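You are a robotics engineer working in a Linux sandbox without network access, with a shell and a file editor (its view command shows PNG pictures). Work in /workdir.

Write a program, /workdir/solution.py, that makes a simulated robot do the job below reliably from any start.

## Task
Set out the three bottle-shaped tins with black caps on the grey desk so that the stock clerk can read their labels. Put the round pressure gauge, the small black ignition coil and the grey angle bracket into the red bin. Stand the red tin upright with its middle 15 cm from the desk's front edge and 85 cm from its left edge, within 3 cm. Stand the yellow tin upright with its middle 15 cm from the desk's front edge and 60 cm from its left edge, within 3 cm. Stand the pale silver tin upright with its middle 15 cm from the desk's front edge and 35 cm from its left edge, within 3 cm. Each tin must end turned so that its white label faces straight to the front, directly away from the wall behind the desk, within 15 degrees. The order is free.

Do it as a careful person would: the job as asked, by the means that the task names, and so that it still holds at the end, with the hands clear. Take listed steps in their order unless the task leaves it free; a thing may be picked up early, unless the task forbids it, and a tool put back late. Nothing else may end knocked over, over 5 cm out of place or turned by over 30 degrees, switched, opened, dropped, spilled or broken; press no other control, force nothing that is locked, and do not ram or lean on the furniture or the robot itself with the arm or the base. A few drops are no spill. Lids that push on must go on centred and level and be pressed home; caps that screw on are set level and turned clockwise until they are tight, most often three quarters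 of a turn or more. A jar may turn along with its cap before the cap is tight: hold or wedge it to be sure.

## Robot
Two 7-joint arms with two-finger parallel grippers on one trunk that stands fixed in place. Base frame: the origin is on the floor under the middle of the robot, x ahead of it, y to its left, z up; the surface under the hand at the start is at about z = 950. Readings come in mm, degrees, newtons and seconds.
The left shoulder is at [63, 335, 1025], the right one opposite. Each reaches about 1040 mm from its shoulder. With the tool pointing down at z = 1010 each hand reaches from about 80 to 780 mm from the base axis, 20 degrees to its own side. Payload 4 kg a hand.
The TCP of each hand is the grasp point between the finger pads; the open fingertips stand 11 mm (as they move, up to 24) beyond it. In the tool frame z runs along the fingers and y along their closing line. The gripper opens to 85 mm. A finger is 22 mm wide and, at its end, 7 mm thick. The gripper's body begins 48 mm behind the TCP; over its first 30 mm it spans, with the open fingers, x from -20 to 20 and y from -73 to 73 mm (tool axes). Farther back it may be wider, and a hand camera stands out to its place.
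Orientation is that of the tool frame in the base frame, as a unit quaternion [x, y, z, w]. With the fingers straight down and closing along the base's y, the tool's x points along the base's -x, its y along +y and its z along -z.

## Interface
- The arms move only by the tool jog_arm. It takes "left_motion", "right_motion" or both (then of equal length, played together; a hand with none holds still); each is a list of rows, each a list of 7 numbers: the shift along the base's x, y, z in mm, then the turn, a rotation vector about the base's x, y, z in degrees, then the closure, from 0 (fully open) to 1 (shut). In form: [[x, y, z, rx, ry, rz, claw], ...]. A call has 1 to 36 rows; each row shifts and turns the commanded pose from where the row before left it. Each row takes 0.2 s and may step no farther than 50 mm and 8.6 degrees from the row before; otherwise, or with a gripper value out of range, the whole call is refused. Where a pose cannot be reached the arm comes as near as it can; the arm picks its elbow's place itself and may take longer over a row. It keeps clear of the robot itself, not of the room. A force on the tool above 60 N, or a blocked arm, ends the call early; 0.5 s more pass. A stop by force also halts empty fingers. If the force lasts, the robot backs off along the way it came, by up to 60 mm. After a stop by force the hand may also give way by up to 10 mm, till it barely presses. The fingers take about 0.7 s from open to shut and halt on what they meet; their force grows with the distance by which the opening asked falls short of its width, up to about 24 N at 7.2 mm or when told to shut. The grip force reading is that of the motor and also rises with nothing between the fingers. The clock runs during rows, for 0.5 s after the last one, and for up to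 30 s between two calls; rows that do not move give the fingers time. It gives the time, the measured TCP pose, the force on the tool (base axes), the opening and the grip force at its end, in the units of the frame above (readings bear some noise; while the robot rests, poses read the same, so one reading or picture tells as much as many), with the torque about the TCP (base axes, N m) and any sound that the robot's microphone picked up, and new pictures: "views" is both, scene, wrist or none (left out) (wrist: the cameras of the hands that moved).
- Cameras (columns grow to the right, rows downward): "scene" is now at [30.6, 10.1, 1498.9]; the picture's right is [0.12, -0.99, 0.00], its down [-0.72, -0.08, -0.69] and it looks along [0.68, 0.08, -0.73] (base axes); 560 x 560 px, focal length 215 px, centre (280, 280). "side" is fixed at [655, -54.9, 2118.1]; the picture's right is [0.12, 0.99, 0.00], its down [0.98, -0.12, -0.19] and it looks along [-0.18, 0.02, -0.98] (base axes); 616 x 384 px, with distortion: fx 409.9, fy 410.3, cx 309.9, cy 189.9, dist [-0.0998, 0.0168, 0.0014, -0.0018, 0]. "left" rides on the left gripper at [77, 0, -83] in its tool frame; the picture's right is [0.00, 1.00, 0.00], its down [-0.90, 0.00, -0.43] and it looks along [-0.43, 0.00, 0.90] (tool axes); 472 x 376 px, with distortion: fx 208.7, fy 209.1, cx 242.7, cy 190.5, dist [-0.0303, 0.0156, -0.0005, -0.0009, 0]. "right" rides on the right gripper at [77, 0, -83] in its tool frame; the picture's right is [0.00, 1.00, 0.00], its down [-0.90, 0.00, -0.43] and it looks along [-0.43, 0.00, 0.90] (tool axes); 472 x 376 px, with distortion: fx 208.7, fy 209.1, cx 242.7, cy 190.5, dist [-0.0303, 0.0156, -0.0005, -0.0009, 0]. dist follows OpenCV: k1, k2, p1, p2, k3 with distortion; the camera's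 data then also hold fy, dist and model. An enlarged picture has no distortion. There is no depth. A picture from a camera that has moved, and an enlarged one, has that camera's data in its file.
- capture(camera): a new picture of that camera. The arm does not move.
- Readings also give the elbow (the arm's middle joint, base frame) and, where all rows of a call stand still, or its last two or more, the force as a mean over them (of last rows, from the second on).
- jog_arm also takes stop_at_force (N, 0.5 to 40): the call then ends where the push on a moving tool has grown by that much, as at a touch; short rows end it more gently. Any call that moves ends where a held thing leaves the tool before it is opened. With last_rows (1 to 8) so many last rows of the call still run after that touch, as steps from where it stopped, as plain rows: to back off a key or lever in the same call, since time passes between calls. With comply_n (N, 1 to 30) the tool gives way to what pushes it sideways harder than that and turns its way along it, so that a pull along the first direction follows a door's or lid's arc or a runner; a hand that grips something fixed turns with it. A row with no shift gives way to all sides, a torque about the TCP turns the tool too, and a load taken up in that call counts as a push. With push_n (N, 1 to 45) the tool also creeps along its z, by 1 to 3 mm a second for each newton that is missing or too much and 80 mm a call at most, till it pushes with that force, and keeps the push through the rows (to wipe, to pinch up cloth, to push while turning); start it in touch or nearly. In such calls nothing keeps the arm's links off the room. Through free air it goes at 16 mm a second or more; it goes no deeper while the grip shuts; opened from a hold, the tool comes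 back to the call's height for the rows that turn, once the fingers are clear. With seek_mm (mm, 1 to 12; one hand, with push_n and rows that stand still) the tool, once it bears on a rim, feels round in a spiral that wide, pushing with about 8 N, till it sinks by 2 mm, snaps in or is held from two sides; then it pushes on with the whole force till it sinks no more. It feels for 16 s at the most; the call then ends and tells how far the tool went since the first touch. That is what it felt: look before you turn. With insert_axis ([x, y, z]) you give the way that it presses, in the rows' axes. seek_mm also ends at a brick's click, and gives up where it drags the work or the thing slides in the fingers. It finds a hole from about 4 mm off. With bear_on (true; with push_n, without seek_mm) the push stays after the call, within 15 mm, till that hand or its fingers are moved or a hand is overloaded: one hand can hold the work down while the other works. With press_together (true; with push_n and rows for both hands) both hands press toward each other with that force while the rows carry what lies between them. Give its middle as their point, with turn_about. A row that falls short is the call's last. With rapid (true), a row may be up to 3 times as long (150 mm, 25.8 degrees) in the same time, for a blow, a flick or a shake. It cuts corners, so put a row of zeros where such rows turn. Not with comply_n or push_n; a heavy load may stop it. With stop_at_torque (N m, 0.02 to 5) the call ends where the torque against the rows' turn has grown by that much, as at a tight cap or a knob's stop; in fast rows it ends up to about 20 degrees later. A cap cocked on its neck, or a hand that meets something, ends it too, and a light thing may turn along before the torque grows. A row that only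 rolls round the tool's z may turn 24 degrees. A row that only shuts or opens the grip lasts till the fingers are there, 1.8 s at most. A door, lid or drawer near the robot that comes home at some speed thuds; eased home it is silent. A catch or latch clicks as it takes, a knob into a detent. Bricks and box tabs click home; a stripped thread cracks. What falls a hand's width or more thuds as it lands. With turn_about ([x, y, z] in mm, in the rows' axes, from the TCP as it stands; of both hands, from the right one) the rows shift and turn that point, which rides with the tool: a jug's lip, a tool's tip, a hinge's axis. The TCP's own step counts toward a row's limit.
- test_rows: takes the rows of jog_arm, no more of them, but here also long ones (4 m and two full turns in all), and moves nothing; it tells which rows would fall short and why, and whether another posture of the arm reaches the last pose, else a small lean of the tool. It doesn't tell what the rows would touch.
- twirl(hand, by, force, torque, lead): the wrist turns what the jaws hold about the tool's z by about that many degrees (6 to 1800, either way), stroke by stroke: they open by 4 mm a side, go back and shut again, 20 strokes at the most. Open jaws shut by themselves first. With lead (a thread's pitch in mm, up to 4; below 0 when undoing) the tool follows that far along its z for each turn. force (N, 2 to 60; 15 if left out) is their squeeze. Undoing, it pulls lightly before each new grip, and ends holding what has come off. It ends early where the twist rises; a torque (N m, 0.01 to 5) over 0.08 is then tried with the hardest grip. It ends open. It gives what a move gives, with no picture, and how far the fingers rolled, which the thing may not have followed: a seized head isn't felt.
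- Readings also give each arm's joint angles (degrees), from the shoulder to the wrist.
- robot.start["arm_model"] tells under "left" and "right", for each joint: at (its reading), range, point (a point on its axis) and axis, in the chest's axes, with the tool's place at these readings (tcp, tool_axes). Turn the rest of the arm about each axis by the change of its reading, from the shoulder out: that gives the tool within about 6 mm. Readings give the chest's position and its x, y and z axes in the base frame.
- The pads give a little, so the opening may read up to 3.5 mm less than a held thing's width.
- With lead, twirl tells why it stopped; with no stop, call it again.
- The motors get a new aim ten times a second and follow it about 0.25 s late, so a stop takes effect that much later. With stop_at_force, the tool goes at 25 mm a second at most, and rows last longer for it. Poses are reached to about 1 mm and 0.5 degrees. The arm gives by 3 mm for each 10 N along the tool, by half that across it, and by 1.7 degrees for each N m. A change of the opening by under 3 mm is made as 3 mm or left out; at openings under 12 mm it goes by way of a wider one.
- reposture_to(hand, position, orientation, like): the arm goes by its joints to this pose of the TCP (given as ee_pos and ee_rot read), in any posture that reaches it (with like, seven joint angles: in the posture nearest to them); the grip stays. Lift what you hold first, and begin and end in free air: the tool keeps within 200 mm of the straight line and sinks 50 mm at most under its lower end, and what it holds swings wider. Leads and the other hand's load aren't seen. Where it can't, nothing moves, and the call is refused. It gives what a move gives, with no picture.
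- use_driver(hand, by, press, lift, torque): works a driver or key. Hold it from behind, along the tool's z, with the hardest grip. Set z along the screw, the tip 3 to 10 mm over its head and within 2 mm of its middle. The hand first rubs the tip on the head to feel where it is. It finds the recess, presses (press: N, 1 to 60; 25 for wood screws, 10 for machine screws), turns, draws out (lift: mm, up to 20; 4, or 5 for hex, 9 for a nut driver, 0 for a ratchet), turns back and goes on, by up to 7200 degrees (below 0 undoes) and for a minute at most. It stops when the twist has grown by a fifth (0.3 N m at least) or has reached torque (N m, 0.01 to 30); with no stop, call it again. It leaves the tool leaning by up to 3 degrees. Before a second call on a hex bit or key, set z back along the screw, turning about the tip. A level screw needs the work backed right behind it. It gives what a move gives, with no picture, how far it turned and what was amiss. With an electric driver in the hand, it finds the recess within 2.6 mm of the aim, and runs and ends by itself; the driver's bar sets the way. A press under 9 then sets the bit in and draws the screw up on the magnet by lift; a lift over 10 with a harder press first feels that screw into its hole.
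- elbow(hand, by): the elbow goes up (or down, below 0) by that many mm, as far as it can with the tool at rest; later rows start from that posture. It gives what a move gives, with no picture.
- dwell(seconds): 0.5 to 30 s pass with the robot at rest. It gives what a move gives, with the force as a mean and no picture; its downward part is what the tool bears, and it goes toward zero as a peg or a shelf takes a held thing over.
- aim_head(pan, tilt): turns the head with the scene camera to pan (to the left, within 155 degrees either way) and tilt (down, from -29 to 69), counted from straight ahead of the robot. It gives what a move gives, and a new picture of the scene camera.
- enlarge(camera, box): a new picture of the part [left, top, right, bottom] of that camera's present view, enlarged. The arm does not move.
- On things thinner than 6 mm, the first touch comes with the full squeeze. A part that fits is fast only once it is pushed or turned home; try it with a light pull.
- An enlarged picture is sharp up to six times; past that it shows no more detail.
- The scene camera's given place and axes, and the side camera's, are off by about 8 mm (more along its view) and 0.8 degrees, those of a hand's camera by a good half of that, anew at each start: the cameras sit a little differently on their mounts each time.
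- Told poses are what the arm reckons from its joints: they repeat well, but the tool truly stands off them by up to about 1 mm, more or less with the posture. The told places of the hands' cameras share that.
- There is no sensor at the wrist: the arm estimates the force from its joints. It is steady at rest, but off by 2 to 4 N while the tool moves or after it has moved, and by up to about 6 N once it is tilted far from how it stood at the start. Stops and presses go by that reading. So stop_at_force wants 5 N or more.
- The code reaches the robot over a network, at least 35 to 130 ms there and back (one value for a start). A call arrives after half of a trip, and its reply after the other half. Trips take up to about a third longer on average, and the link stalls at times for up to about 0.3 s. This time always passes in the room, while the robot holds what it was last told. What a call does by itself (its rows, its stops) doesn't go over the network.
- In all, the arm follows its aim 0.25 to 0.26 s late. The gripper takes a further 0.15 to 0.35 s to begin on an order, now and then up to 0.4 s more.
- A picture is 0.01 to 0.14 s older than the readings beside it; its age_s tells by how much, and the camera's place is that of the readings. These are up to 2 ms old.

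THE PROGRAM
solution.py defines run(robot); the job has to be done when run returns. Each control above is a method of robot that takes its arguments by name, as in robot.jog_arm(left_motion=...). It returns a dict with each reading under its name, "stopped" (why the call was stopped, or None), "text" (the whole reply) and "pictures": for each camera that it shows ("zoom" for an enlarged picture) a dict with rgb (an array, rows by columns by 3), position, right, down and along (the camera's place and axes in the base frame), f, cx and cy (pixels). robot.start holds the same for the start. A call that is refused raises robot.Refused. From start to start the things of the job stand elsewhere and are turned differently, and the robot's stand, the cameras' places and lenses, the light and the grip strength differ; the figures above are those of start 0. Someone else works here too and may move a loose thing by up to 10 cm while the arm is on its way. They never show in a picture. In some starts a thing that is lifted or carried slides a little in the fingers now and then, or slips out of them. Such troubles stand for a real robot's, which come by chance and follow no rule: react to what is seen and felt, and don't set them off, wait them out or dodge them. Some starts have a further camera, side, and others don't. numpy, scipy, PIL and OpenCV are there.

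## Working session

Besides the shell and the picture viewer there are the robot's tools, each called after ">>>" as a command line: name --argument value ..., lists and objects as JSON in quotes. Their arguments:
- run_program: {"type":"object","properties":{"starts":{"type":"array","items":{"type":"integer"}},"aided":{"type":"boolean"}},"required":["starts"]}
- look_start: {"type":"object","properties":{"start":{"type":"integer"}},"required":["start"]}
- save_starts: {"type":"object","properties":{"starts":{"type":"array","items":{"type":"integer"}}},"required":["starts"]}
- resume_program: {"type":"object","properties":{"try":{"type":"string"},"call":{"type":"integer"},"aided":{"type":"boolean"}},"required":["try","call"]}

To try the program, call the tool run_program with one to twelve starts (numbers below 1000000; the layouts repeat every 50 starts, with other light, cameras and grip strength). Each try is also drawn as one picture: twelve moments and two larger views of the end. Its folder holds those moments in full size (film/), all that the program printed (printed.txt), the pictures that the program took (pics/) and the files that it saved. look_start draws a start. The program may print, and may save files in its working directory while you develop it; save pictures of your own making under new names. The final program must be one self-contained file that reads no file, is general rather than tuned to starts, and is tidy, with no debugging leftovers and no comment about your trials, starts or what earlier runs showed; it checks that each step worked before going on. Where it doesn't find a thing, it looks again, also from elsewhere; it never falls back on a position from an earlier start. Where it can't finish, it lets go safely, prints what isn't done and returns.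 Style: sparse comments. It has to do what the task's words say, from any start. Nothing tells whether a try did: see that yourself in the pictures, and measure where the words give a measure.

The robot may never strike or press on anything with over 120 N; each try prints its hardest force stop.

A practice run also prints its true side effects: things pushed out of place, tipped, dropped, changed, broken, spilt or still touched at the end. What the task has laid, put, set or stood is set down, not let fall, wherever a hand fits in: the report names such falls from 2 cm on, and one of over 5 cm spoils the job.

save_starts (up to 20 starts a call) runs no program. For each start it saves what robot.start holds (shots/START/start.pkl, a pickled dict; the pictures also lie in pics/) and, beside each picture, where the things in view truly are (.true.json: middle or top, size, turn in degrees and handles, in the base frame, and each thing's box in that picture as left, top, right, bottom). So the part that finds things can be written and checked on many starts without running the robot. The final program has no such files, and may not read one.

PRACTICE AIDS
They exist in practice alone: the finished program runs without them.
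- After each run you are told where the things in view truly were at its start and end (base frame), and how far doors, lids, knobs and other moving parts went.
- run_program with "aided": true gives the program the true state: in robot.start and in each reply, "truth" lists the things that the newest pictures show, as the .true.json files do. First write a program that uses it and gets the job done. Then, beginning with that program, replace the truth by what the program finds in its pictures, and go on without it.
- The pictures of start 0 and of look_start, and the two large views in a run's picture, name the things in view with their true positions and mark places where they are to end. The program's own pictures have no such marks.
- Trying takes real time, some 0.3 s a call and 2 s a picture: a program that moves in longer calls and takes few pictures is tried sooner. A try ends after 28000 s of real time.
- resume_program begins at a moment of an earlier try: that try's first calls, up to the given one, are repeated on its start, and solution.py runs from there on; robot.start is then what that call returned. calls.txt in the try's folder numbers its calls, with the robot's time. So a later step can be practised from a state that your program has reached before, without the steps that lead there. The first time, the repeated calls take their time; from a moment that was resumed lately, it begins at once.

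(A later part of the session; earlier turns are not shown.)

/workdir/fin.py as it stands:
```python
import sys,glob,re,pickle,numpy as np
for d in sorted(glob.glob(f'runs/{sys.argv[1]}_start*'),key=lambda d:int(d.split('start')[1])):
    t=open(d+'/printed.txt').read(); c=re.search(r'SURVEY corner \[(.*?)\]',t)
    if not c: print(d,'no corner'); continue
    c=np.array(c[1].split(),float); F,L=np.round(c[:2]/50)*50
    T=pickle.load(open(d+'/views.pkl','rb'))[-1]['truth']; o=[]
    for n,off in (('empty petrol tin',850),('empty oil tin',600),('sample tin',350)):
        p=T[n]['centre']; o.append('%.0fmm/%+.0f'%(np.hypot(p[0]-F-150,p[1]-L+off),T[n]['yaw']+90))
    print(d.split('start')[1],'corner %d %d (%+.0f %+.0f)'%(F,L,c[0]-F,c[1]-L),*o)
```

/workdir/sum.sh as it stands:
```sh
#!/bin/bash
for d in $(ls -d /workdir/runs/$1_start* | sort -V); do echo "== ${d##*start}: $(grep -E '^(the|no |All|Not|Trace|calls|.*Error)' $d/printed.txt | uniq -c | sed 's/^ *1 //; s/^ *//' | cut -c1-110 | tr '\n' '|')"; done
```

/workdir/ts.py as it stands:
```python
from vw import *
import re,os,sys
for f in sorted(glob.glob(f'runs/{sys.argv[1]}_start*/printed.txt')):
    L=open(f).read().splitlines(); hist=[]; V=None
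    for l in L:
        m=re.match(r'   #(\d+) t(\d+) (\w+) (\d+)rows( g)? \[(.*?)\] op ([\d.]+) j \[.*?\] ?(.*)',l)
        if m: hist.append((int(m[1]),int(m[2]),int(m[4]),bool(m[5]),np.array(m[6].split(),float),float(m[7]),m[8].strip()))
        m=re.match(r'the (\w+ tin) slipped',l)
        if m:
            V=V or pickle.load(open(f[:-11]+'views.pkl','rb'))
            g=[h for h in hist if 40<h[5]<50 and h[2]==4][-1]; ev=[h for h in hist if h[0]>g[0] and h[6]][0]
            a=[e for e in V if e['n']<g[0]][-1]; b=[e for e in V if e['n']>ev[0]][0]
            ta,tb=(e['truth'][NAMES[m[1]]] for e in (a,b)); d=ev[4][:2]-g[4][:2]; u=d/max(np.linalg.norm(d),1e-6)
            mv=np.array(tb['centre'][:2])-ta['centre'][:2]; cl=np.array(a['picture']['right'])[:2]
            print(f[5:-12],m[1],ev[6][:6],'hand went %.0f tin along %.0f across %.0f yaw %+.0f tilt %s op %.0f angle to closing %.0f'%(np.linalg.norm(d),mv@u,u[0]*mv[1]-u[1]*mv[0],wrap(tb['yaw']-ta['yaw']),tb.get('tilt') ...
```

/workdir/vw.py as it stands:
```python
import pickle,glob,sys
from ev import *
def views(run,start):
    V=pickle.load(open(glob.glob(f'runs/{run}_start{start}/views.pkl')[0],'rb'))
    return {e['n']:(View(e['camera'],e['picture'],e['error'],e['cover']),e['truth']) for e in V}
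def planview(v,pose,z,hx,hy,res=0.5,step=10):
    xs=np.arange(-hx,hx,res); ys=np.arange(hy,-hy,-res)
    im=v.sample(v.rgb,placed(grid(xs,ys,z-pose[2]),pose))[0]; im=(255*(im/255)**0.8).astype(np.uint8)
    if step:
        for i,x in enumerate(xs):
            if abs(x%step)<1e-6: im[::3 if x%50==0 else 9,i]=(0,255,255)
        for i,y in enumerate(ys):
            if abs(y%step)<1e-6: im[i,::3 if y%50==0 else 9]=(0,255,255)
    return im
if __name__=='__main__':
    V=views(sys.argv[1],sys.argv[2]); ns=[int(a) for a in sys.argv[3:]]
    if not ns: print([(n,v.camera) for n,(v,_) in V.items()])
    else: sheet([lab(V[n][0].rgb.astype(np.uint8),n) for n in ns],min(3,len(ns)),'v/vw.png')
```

>>> run_program --starts '[128,129,150,151,152,153,154,155,156,157,158,159]' --aided true

```text
start 128: the program ran to its end; ended at 471 s after 258 calls; force stops 0; side effects: none; picture: runs/024_start128/film.png
truly, at the start (base frame, mm): pressure gauge middle [341.0, 4.0, 963.0], turned 64.0 degrees; parts bin middle [620.0, -346.0, 980.0], turned 0.0 degrees; ignition coil middle [467.0, -222.0, 966.0], turned 180.0 degrees; engine bracket middle [465.0, -106.0, 965.0], turned 132.0 degrees; empty petrol tin middle [616.0, -113.0, 1036.0], turned -138.0 degrees; empty oil tin middle [587.0, 93.0, 1036.0], turned 142.0 degrees; sample tin middle [581.0, 258.0, 1036.0], turned -144.0 degrees; empty oil tin cap middle [587.0, 93.0, 1116.0], turned 142.0 degrees; sample tin cap middle [581.0, 258.0, 1116.0], turned -144.0 degrees; empty petrol tin cap middle [616.0, -113.0, 1116.0], turned -138.0 degrees; end cover middle [472.0, -499.0, 962.0], turned -114.0 degrees
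truly, at the end (base frame, mm): pressure gauge middle [634.0, -355.0, 967.0], turned 60.0 degrees; parts bin middle [620.0, -346.0, 980.0], turned 0.0 degrees; ignition coil middle [621.0, -258.0, 970.0], turned 90.0 degrees; engine bracket middle [598.0, -435.0, 969.0], turned 0.0 degrees; empty petrol tin middle [450.0, -157.0, 1036.0], turned -90.0 degrees; grey desk top [650.0, -110.0, 950.0], turned -90.0 degrees; empty oil tin middle [450.0, 95.0, 1036.0], turned -93.0 degrees; sample tin middle [452.0, 344.0, 1036.0], turned -90.0 degrees; sample tin cap middle [452.0, 344.0, 1116.0], turned -90.0 degrees; end cover middle [472.0, -499.0, 962.0], turned -114.0 degrees; seal box middle [401.0, -661.0, 980.0], turned -71.0 degrees; empty petrol tin cap middle [450.0, -157.0, 1116.0], turned -90.0 degrees; empty oil tin cap middle [450.0, 95.0, 1116.0], turned -93.0 degrees; pliers middle [607.0, -693.0, 958.0], turned -91.0 degrees; rucksack middle [753.0, 532.0, 1169.0], turned -80.0 degrees

start 129: the program ran to its end; ended at 481 s after 256 calls; force stops 0; side effects: none; picture: runs/024_start129/film.png
truly, at the start (base frame, mm): pressure gauge middle [480.0, 39.0, 963.0], turned -127.0 degrees; parts bin middle [661.0, -285.0, 980.0], turned 88.0 degrees; ignition coil middle [359.0, -354.0, 966.0], turned 28.0 degrees; engine bracket middle [362.0, 9.0, 965.0], turned 90.0 degrees; empty petrol tin middle [694.0, -68.0, 1036.0], turned 137.0 degrees; grey desk top [650.0, -60.0, 950.0], turned -90.0 degrees; empty oil tin middle [645.0, 123.0, 1036.0], turned -165.0 degrees; sample tin middle [632.0, 289.0, 1036.0], turned -38.0 degrees; empty oil tin cap middle [645.0, 123.0, 1116.0], turned -165.0 degrees; sample tin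 cap middle [632.0, 289.0, 1116.0], turned -38.0 degrees; empty petrol tin cap middle [694.0, -68.0, 1116.0], turned 137.0 degrees
truly, at the end (base frame, mm): pressure gauge middle [655.0, -274.0, 967.0], turned -150.0 degrees; parts bin middle [661.0, -285.0, 980.0], turned 88.0 degrees; ignition coil middle [759.0, -288.0, 970.0], turned 148.0 degrees; engine bracket middle [569.0, -303.0, 969.0], turned 89.0 degrees; empty petrol tin middle [449.0, -102.0, 1036.0], turned -94.0 degrees; grey desk top [650.0, -60.0, 950.0], turned -90.0 degrees; empty oil tin middle [449.0, 148.0, 1036.0], turned -94.0 degrees; sample tin middle [451.0, 398.0, 1036.0], turned -93.0 degrees; sample tin cap middle [451.0, 398.0, 1116.0], turned -93.0 degrees; seal box middle [451.0, -645.0, 980.0], turned -71.0 degrees; end cover middle [523.0, -483.0, 962.0], turned -114.0 degrees; empty oil tin cap middle [449.0, 148.0, 1116.0], turned -94.0 degrees; empty petrol tin cap middle [449.0, -102.0, 1116.0], turned -94.0 degrees; pliers middle [658.0, -677.0, 958.0], turned -91.0 degrees

start 150: the program ran to its end; ended at 467 s after 255 calls; force stops 0; side effects: none; picture: runs/024_start150/film.png
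truly, at the start (base frame, mm): pressure gauge middle [397.0, -253.0, 963.0], turned 125.0 degrees; parts bin middle [682.0, -380.0, 980.0], turned 0.0 degrees; ignition coil middle [400.0, -396.0, 966.0], turned -12.0 degrees; engine bracket middle [362.0, -71.0, 965.0], turned 180.0 degrees; empty petrol tin middle [648.0, -108.0, 1036.0], turned 85.0 degrees; empty oil tin middle [637.0, 71.0, 1036.0], turned 8.0 degrees; sample tin middle [641.0, 243.0, 1036.0], turned 123.0 degrees; empty oil tin cap middle [637.0, 71.0, 1116.0], turned 8.0 degrees; empty petrol tin cap middle [648.0, -108.0, 1116.0], turned 85.0 degrees; sample tin cap middle [641.0, 243.0, 1116.0], turned 123.0 degrees; end cover middle [534.0, -533.0, 962.0], turned -114.0 degrees
truly, at the end (base frame, mm): pressure gauge middle [692.0, -389.0, 967.0], turned 60.0 degrees; parts bin middle [682.0, -380.0, 980.0], turned 0.0 degrees; ignition coil middle [681.0, -286.0, 970.0], turned -90.0 degrees; engine bracket middle [693.0, -471.0, 969.0], turned 150.0 degrees; empty petrol tin middle [449.0, -156.0, 1036.0], turned -93.0 degrees; grey desk top [650.0, -110.0, 950.0], turned -90.0 degrees; empty oil tin middle [450.0, 92.0, 1036.0], turned -94.0 degrees; sample tin middle [449.0, 342.0, 1036.0], turned -86.0 degrees; sample tin cap middle [449.0, 342.0, 1116.0], turned -86.0 degrees; end cover middle [534.0, -533.0, 962.0], turned -114.0 degrees; seal box middle [462.0, -695.0, 980.0], turned -71.0 degrees; empty petrol tin cap middle [449.0, -156.0, 1116.0], turned -93.0 degrees; empty oil tin cap middle [450.0, 92.0, 1116.0], turned -94.0 degrees

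start 151: the program ran to its end; ended at 525 s after 286 calls; force stops 0; side effects: none; picture: runs/024_start151/film.png
truly, at the start (base frame, mm): pressure gauge middle [326.0, -157.0, 963.0], turned -169.0 degrees; parts bin middle [643.0, -380.0, 980.0], turned 0.0 degrees; ignition coil middle [293.0, -403.0, 966.0], turned 34.0 degrees; engine bracket middle [415.0, 53.0, 965.0], turned -13.0 degrees; empty petrol tin middle [616.0, -140.0, 1036.0], turned -10.0 degrees; grey desk top [600.0, -110.0, 950.0], turned -90.0 degrees; empty oil tin middle [592.0, 35.0, 1036.0], turned 56.0 degrees; sample tin middle [635.0, 225.0, 1036.0], turned 84.0 degrees; empty oil tin cap middle [592.0, 35.0, 1116.0], turned 56.0 degrees; empty petrol tin cap middle [616.0, -140.0, 1116.0], turned -10.0 degrees; sample tin cap middle [635.0, 225.0, 1116.0], turned 84.0 degrees; end cover middle [496.0, -533.0, 962.0], turned -114.0 degrees; pump body middle [831.0, 165.0, 1035.0], turned -97.0 degrees; seal box middle [836.0, -59.0, 980.0], turned -104.0 degrees
truly, at the end (base frame, mm): pressure gauge middle [635.0, -372.0, 967.0], turned -119.0 degrees; parts bin middle [643.0, -380.0, 980.0], turned 0.0 degrees; ignition coil middle [644.0, -289.0, 970.0], turned -90.0 degrees; engine bracket middle [657.0, -468.0, 969.0], turned 150.0 degrees; empty petrol tin middle [401.0, -157.0, 1036.0], turned -95.0 degrees; grey desk top [600.0, -110.0, 950.0], turned -90.0 degrees; empty oil tin middle [404.0, 96.0, 1036.0], turned -89.0 degrees; sample tin middle [402.0, 346.0, 1036.0], turned -90.0 degrees; sample tin cap middle [402.0, 346.0, 1116.0], turned -90.0 degrees; end cover middle [496.0, -533.0, 962.0], turned -114.0 degrees; seal box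 middle [424.0, -695.0, 980.0], turned -71.0 degrees; empty petrol tin cap middle [401.0, -157.0, 1116.0], turned -95.0 degrees; empty oil tin cap middle [404.0, 96.0, 1116.0], turned -89.0 degrees

start 152: the program ran to its end; ended at 416 s after 217 calls; force stops 0; side effects: none; picture: runs/024_start152/film.png
truly, at the start (base frame, mm): pressure gauge middle [392.0, -245.0, 963.0], turned 98.0 degrees; parts bin middle [574.0, -330.0, 980.0], turned 0.0 degrees; ignition coil middle [334.0, -352.0, 966.0], turned -159.0 degrees; engine bracket middle [388.0, -91.0, 965.0], turned -136.0 degrees; empty petrol tin middle [556.0, -89.0, 1036.0], turned 135.0 degrees; grey desk top [650.0, -60.0, 950.0], turned -90.0 degrees; empty oil tin middle [536.0, 99.0, 1036.0], turned -151.0 degrees; sample tin middle [505.0, 302.0, 1036.0], turned -46.0 degrees; empty oil tin cap middle [536.0, 99.0, 1116.0], turned -151.0 degrees; empty petrol tin cap middle [556.0, -89.0, 1116.0], turned 135.0 degrees; sample tin cap middle [505.0, 302.0, 1116.0], turned -46.0 degrees; end cover middle [426.0, -483.0, 962.0], turned -114.0 degrees; silencer middle [789.0, -180.0, 977.0], turned -83.0 degrees; pump body middle [761.0, 215.0, 1035.0], turned -97.0 degrees; seal box middle [775.0, -382.0, 980.0], turned -93.0 degrees; seal box middle [766.0, -9.0, 980.0], turned -104.0 degrees
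truly, at the end (base frame, mm): pressure gauge middle [565.0, -316.0, 967.0], turned -143.0 degrees; parts bin middle [574.0, -330.0, 980.0], turned 0.0 degrees; ignition coil middle [575.0, -239.0, 970.0], turned 91.0 degrees; engine bracket middle [588.0, -418.0, 969.0], turned 150.0 degrees; empty petrol tin middle [448.0, -101.0, 1036.0], turned -86.0 degrees; grey desk top [650.0, -60.0, 950.0], turned -90.0 degrees; empty oil tin middle [451.0, 149.0, 1036.0], turned -89.0 degrees; sample tin middle [451.0, 399.0, 1036.0], turned -91.0 degrees; sample tin cap middle [451.0, 399.0, 1116.0], turned -91.0 degrees; end cover middle [426.0, -483.0, 962.0], turned -114.0 degrees; seal box middle [354.0, -645.0, 980.0], turned -71.0 degrees; empty oil tin cap middle [451.0, 149.0, 1116.0], turned -89.0 degrees; pliers middle [561.0, -677.0, 958.0], turned -91.0 degrees; empty petrol tin cap middle [448.0, -101.0, 1116.0], turned -86.0 degrees; rucksack middle [707.0, 548.0, 1169.0], turned -80.0 degrees

start 153: the program ran to its end; ended at 458 s after 240 calls; force stops 0; side effects: none; picture: runs/024_start153/film.png
truly, at the start (base frame, mm): pressure gauge middle [358.0, -439.0, 963.0], turned 13.0 degrees; parts bin middle [662.0, -380.0, 980.0], turned 0.0 degrees; ignition coil middle [388.0, -278.0, 966.0], turned -86.0 degrees; engine bracket middle [436.0, 21.0, 965.0], turned 79.0 degrees; empty petrol tin middle [639.0, -77.0, 1036.0], turned 109.0 degrees; grey desk top [650.0, -110.0, 950.0], turned -90.0 degrees; empty oil tin middle [594.0, 78.0, 1036.0], turned -96.0 degrees; sample tin middle [596.0, 214.0, 1036.0], turned 81.0 degrees; empty oil tin cap middle [594.0, 78.0, 1116.0], turned -96.0 degrees; sample tin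 cap middle [596.0, 214.0, 1116.0], turned 81.0 degrees; empty petrol tin cap middle [639.0, -77.0, 1116.0], turned 109.0 degrees
truly, at the end (base frame, mm): pressure gauge middle [651.0, -383.0, 967.0], turned -59.0 degrees; parts bin middle [662.0, -380.0, 980.0], turned 0.0 degrees; ignition coil middle [663.0, -282.0, 970.0], turned -90.0 degrees; engine bracket middle [640.0, -465.0, 969.0], turned 0.0 degrees; empty petrol tin middle [452.0, -154.0, 1036.0], turned -93.0 degrees; grey desk top [650.0, -110.0, 950.0], turned -90.0 degrees; empty oil tin middle [451.0, 97.0, 1036.0], turned -90.0 degrees; sample tin middle [452.0, 346.0, 1036.0], turned -89.0 degrees; sample tin cap middle [452.0, 346.0, 1116.0], turned -89.0 degrees; end cover middle [514.0, -533.0, 962.0], turned -114.0 degrees; seal box middle [443.0, -695.0, 980.0], turned -71.0 degrees; empty petrol tin cap middle [452.0, -154.0, 1116.0], turned -93.0 degrees; empty oil tin cap middle [451.0, 97.0, 1116.0], turned -90.0 degrees

start 154: the program ran to its end; ended at 371 s after 184 calls; force stops 0; side effects: none; picture: runs/024_start154/film.png
truly, at the start (base frame, mm): pressure gauge middle [336.0, -233.0, 963.0], turned -155.0 degrees; parts bin middle [546.0, -330.0, 980.0], turned 0.0 degrees; ignition coil middle [280.0, -344.0, 966.0], turned 147.0 degrees; engine bracket middle [369.0, 197.0, 965.0], turned -28.0 degrees; empty petrol tin middle [516.0, -77.0, 1036.0], turned -132.0 degrees; grey desk top [600.0, -60.0, 950.0], turned -90.0 degrees; empty oil tin middle [549.0, 94.0, 1036.0], turned -90.0 degrees; sample tin middle [543.0, 217.0, 1036.0], turned 113.0 degrees; empty oil tin cap middle [549.0, 94.0, 1116.0], turned -90.0 degrees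; sample tin cap middle [543.0, 217.0, 1116.0], turned 113.0 degrees; empty petrol tin cap middle [516.0, -77.0, 1116.0], turned -132.0 degrees; end cover middle [398.0, -483.0, 962.0], turned -114.0 degrees; pump body middle [734.0, 215.0, 1035.0], turned -97.0 degrees; seal box middle [739.0, -9.0, 980.0], turned -104.0 degrees
truly, at the end (base frame, mm): pressure gauge middle [558.0, -321.0, 967.0], turned 120.0 degrees; parts bin middle [546.0, -330.0, 980.0], turned 0.0 degrees; ignition coil middle [550.0, -236.0, 970.0], turned 90.0 degrees; engine bracket middle [539.0, -419.0, 969.0], turned 30.0 degrees; empty petrol tin middle [401.0, -106.0, 1036.0], turned -90.0 degrees; grey desk top [600.0, -60.0, 950.0], turned -90.0 degrees; empty oil tin middle [401.0, 146.0, 1036.0], turned -90.0 degrees; sample tin middle [405.0, 396.0, 1036.0], turned -91.0 degrees; sample tin cap middle [405.0, 396.0, 1116.0], turned -91.0 degrees; end cover middle [398.0, -483.0, 962.0], turned -114.0 degrees; seal box middle [327.0, -645.0, 980.0], turned -71.0 degrees; empty oil tin cap middle [401.0, 146.0, 1116.0], turned -90.0 degrees; pliers middle [533.0, -677.0, 958.0], turned -91.0 degrees; rucksack middle [679.0, 548.0, 1169.0], turned -80.0 degrees; empty petrol tin cap middle [401.0, -106.0, 1116.0], turned -90.0 degrees

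start 155: the program ran to its end; ended at 448 s after 246 calls; force stops 0; side effects: none; picture: runs/024_start155/film.png
truly, at the start (base frame, mm): pressure gauge middle [412.0, -119.0, 963.0], turned 173.0 degrees; parts bin middle [620.0, -303.0, 980.0], turned 0.0 degrees; ignition coil middle [432.0, -326.0, 966.0], turned 71.0 degrees; engine bracket middle [393.0, 154.0, 965.0], turned -68.0 degrees; empty petrol tin middle [589.0, 2.0, 1036.0], turned 135.0 degrees; grey desk top [650.0, -110.0, 950.0], turned -90.0 degrees; empty oil tin middle [567.0, 185.0, 1036.0], turned -103.0 degrees; sample tin middle [596.0, 321.0, 1036.0], turned -147.0 degrees; empty oil tin cap middle [567.0, 185.0, 1116.0], turned -103.0 degrees; empty petrol tin cap middle [589.0, 2.0, 1116.0], turned 135.0 degrees; sample tin cap middle [596.0, 321.0, 1116.0], turned -147.0 degrees; pump body middle [808.0, 242.0, 1035.0], turned -97.0 degrees; end cover middle [472.0, -456.0, 962.0], turned -114.0 degrees; seal box middle [813.0, 19.0, 980.0], turned -104.0 degrees
truly, at the end (base frame, mm): pressure gauge middle [633.0, -291.0, 967.0], turned 122.0 degrees; parts bin middle [620.0, -303.0, 980.0], turned 0.0 degrees; ignition coil middle [620.0, -208.0, 970.0], turned 90.0 degrees; engine bracket middle [633.0, -390.0, 969.0], turned 150.0 degrees; empty petrol tin middle [449.0, -155.0, 1036.0], turned -88.0 degrees; grey desk top [650.0, -110.0, 950.0], turned -90.0 degrees; empty oil tin middle [450.0, 94.0, 1036.0], turned -90.0 degrees; sample tin middle [450.0, 344.0, 1036.0], turned -89.0 degrees; sample tin cap middle [450.0, 344.0, 1116.0], turned -89.0 degrees; seal box middle [401.0, -618.0, 980.0], turned -71.0 degrees; end cover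 middle [472.0, -456.0, 962.0], turned -114.0 degrees; empty petrol tin cap middle [449.0, -155.0, 1116.0], turned -88.0 degrees; pliers middle [607.0, -650.0, 958.0], turned -91.0 degrees; empty oil tin cap middle [450.0, 94.0, 1116.0], turned -90.0 degrees

start 156: the program ran to its end; ended at 481 s after 244 calls; force stops 0; side effects: none; picture: runs/024_start156/film.png
truly, at the start (base frame, mm): pressure gauge middle [411.0, 7.0, 963.0], turned 163.0 degrees; parts bin middle [620.0, -280.0, 980.0], turned 0.0 degrees; ignition coil middle [346.0, -354.0, 966.0], turned -49.0 degrees; engine bracket middle [469.0, 165.0, 965.0], turned -109.0 degrees; empty petrol tin middle [629.0, 14.0, 1036.0], turned 32.0 degrees; grey desk top [650.0, -60.0, 950.0], turned -90.0 degrees; empty oil tin middle [618.0, 155.0, 1036.0], turned 4.0 degrees; sample tin middle [569.0, 310.0, 1036.0], turned -70.0 degrees; empty oil tin cap middle [618.0, 155.0, 1116.0], turned 4.0 degrees; sample tin cap middle [569.0, 310.0, 1116.0], turned -70.0 degrees; empty petrol tin cap middle [629.0, 14.0, 1116.0], turned 32.0 degrees; end cover middle [472.0, -433.0, 962.0], turned -114.0 degrees; seal box middle [401.0, -594.0, 980.0], turned -71.0 degrees
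truly, at the end (base frame, mm): pressure gauge middle [607.0, -267.0, 967.0], turned -119.0 degrees; parts bin middle [620.0, -280.0, 980.0], turned 0.0 degrees; ignition coil middle [621.0, -190.0, 970.0], turned -90.0 degrees; engine bracket middle [632.0, -369.0, 969.0], turned 150.0 degrees; empty petrol tin middle [450.0, -103.0, 1036.0], turned -85.0 degrees; grey desk top [650.0, -60.0, 950.0], turned -90.0 degrees; empty oil tin middle [450.0, 148.0, 1036.0], turned -95.0 degrees; sample tin middle [450.0, 396.0, 1036.0], turned -91.0 degrees; sample tin cap middle [450.0, 396.0, 1116.0], turned -91.0 degrees; seal box middle [401.0, -594.0, 980.0], turned -71.0 degrees; end cover middle [472.0, -433.0, 962.0], turned -114.0 degrees; empty oil tin cap middle [450.0, 148.0, 1116.0], turned -95.0 degrees; pliers middle [607.0, -627.0, 958.0], turned -91.0 degrees; empty petrol tin cap middle [450.0, -103.0, 1116.0], turned -85.0 degrees

start 157: the program ran to its end; ended at 467 s after 239 calls; force stops 0; side effects: none; picture: runs/024_start157/film.png
truly, at the start (base frame, mm): pressure gauge middle [348.0, -144.0, 963.0], turned 103.0 degrees; parts bin middle [645.0, -380.0, 980.0], turned 0.0 degrees; ignition coil middle [344.0, -538.0, 966.0], turned -43.0 degrees; engine bracket middle [450.0, 137.0, 965.0], turned 175.0 degrees; empty petrol tin middle [599.0, -108.0, 1036.0], turned 47.0 degrees; empty oil tin middle [617.0, 38.0, 1036.0], turned -16.0 degrees; sample tin middle [622.0, 209.0, 1036.0], turned 22.0 degrees; empty petrol tin cap middle [599.0, -108.0, 1116.0], turned 47.0 degrees; empty oil tin cap middle [617.0, 38.0, 1116.0], turned -16.0 degrees; sample tin cap middle [622.0, 209.0, 1116.0], turned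 22.0 degrees; end cover middle [497.0, -533.0, 962.0], turned -114.0 degrees
truly, at the end (base frame, mm): pressure gauge middle [627.0, -386.0, 967.0], turned -57.0 degrees; parts bin middle [645.0, -380.0, 980.0], turned 0.0 degrees; ignition coil middle [645.0, -288.0, 970.0], turned -90.0 degrees; engine bracket middle [667.0, -466.0, 969.0], turned 180.0 degrees; empty petrol tin middle [450.0, -154.0, 1036.0], turned -88.0 degrees; grey desk top [650.0, -110.0, 950.0], turned -90.0 degrees; empty oil tin middle [451.0, 95.0, 1036.0], turned -94.0 degrees; sample tin middle [451.0, 345.0, 1036.0], turned -95.0 degrees; sample tin cap middle [451.0, 345.0, 1116.0], turned -95.0 degrees; end cover middle [497.0, -533.0, 962.0], turned -114.0 degrees; seal box middle [426.0, -695.0, 980.0], turned -71.0 degrees; empty petrol tin cap middle [450.0, -154.0, 1116.0], turned -88.0 degrees; empty oil tin cap middle [451.0, 95.0, 1116.0], turned -94.0 degrees

start 158: the program ran to its end; ended at 504 s after 262 calls; force stops 0; side effects: none; picture: runs/024_start158/film.png
truly, at the start (base frame, mm): pressure gauge middle [481.0, -240.0, 963.0], turned -154.0 degrees; parts bin middle [638.0, -380.0, 980.0], turned 0.0 degrees; ignition coil middle [323.0, -518.0, 966.0], turned 25.0 degrees; engine bracket middle [476.0, -96.0, 965.0], turned -104.0 degrees; empty petrol tin middle [604.0, -101.0, 1036.0], turned 42.0 degrees; empty oil tin middle [557.0, 58.0, 1036.0], turned 107.0 degrees; sample tin middle [560.0, 292.0, 1036.0], turned -164.0 degrees; empty oil tin cap middle [557.0, 58.0, 1116.0], turned 107.0 degrees; empty petrol tin cap middle [604.0, -101.0, 1116.0], turned 42.0 degrees; sample tin cap middle [560.0, 292.0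, 1116.0], turned -164.0 degrees; end cover middle [490.0, -533.0, 962.0], turned -114.0 degrees
truly, at the end (base frame, mm): pressure gauge middle [647.0, -385.0, 967.0], turned 69.0 degrees; parts bin middle [638.0, -380.0, 980.0], turned 0.0 degrees; ignition coil middle [638.0, -284.0, 970.0], turned -90.0 degrees; engine bracket middle [651.0, -471.0, 969.0], turned -180.0 degrees; empty petrol tin middle [400.0, -156.0, 1036.0], turned -90.0 degrees; grey desk top [600.0, -110.0, 950.0], turned -90.0 degrees; empty oil tin middle [401.0, 95.0, 1036.0], turned -93.0 degrees; sample tin middle [402.0, 346.0, 1036.0], turned -92.0 degrees; sample tin cap middle [402.0, 346.0, 1116.0], turned -92.0 degrees; end cover middle [490.0, -533.0, 962.0], turned -114.0 degrees; seal box middle [418.0, -695.0, 980.0], turned -71.0 degrees; empty petrol tin cap middle [400.0, -156.0, 1116.0], turned -90.0 degrees; empty oil tin cap middle [401.0, 95.0, 1116.0], turned -93.0 degrees; pliers middle [624.0, -727.0, 958.0], turned -91.0 degrees

start 159: the program ran to its end; ended at 488 s after 257 calls; force stops 0; side effects: none; picture: runs/024_start159/film.png
truly, at the start (base frame, mm): pressure gauge middle [397.0, -180.0, 963.0], turned -104.0 degrees; parts bin middle [551.0, -350.0, 980.0], turned 87.0 degrees; ignition coil middle [356.0, -509.0, 966.0], turned 149.0 degrees; engine bracket middle [487.0, -36.0, 965.0], turned 73.0 degrees; empty petrol tin middle [645.0, -86.0, 1036.0], turned -168.0 degrees; grey desk top [600.0, -110.0, 950.0], turned -90.0 degrees; empty oil tin middle [645.0, 58.0, 1036.0], turned -101.0 degrees; sample tin middle [607.0, 221.0, 1036.0], turned 159.0 degrees; empty oil tin cap middle [645.0, 58.0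, 1116.0], turned -101.0 degrees; sample tin cap middle [607.0, 221.0, 1116.0], turned 159.0 degrees; empty petrol tin cap middle [645.0, -86.0, 1116.0], turned -168.0 degrees
truly, at the end (base frame, mm): pressure gauge middle [550.0, -340.0, 967.0], turned -153.0 degrees; parts bin middle [551.0, -350.0, 980.0], turned 87.0 degrees; ignition coil middle [630.0, -355.0, 970.0], turned 27.0 degrees; engine bracket middle [461.0, -366.0, 969.0], turned 87.0 degrees; empty petrol tin middle [399.0, -157.0, 1036.0], turned -90.0 degrees; grey desk top [600.0, -110.0, 950.0], turned -90.0 degrees; empty oil tin middle [400.0, 95.0, 1036.0], turned -90.0 degrees; sample tin middle [403.0, 344.0, 1036.0], turned -92.0 degrees; sample tin cap middle [403.0, 344.0, 1116.0], turned -92.0 degrees; end cover middle [512.0, -533.0, 962.0], turned -114.0 degrees; empty petrol tin cap middle [399.0, -157.0, 1116.0], turned -90.0 degrees; seal box middle [441.0, -695.0, 980.0], turned -71.0 degrees; empty oil tin cap middle [400.0, 95.0, 1116.0], turned -90.0 degrees
```

```bash
cd /workdir; ./sum.sh 024 | cut -c1-400; python fin.py 024; python ts.py 024; grep -h 'BINMOVED.*True' runs/024*/printed.txt
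```

```text
== 128: the fingers missed the coil|the coil lies elsewhere now|All done.|calls 258 time 470.3 cpu 65|
== 129: All done.|calls 256 time 480.6 cpu 60|
== 150: All done.|calls 255 time 466.5 cpu 60|
== 151: the red tin slipped out of the fingers|All done.|calls 286 time 524.4 cpu 60|
== 152: the fingers met something over the gauge|the gauge lies elsewhere now|All done.|calls 217 time 415.8 cpu 62|
== 153: All done.|calls 240 time 457.0 cpu 58|
== 154: All done.|calls 184 time 370.6 cpu 58|
== 155: the fingers missed the gauge|the gauge lies elsewhere now|the red tin slipped out of the fingers|All done.|calls 246 time 448.0 cpu 62|
== 156: All done.|calls 244 time 480.4 cpu 59|
== 157: All done.|calls 239 time 466.5 cpu 60|
== 158: the gauge slipped out of the fingers|All done.|calls 262 time 503.0 cpu 60|
== 159: the fingers missed the gauge|the gauge lies elsewhere now|All done.|calls 257 time 487.9 cpu 62|
128 corner 300 700 (+4 -5) 7mm/+0 5mm/-3 6mm/+0
129 corner 300 750 (+2 -2) 2mm/-4 2mm/-4 2mm/-3
150 corner 300 700 (+0 -7) 6mm/-3 8mm/-4 8mm/+4
151 corner 250 700 (+5 -4) 7mm/-5 6mm/+1 4mm/+0
152 corner 300 750 (+0 -1) 2mm/+4 1mm/+1 1mm/-1
153 corner 300 700 (+6 -2) 4mm/-3 3mm/+0 4mm/+1
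154 corner 250 750 (+6 -4) 6mm/+0 4mm/+0 6mm/-1
155 corner 300 700 (+3 -6) 5mm/+2 6mm/+0 6mm/+1
156 corner 300 750 (-1 -4) 3mm/+5 2mm/-5 4mm/-1
157 corner 300 700 (+4 -5) 4mm/+2 5mm/-4 5mm/-5
158 corner 250 700 (+3 -5) 6mm/+0 5mm/-3 4mm/-2
159 corner 250 700 (+4 -5) 7mm/+0 5mm/+0 7mm/-2
024_start151 red tin row 5  hand went 2 tin along 1 across 2 yaw +2 tilt 0 op 41 angle to closing 25
024_start155 red tin row 5  hand went 61 tin along 3 across 0 yaw -4 tilt 0 op 42 angle to closing 79
```

```bash
cd /workdir && cat build.sh && ./build.sh solution.py && wc -l solution.py && grep -c "dev only" solution.py; python -m pyflakes solution.py; grep -n -i "truth\|open(\|pickle\|imwrite\|\.save(" solution.py
```

```text
#!/bin/bash
cd /workdir; cat src/[a-y]_*.py > ${1:-prog.py}
1170 solution.py
0
python3.13: No module named pyflakes
```

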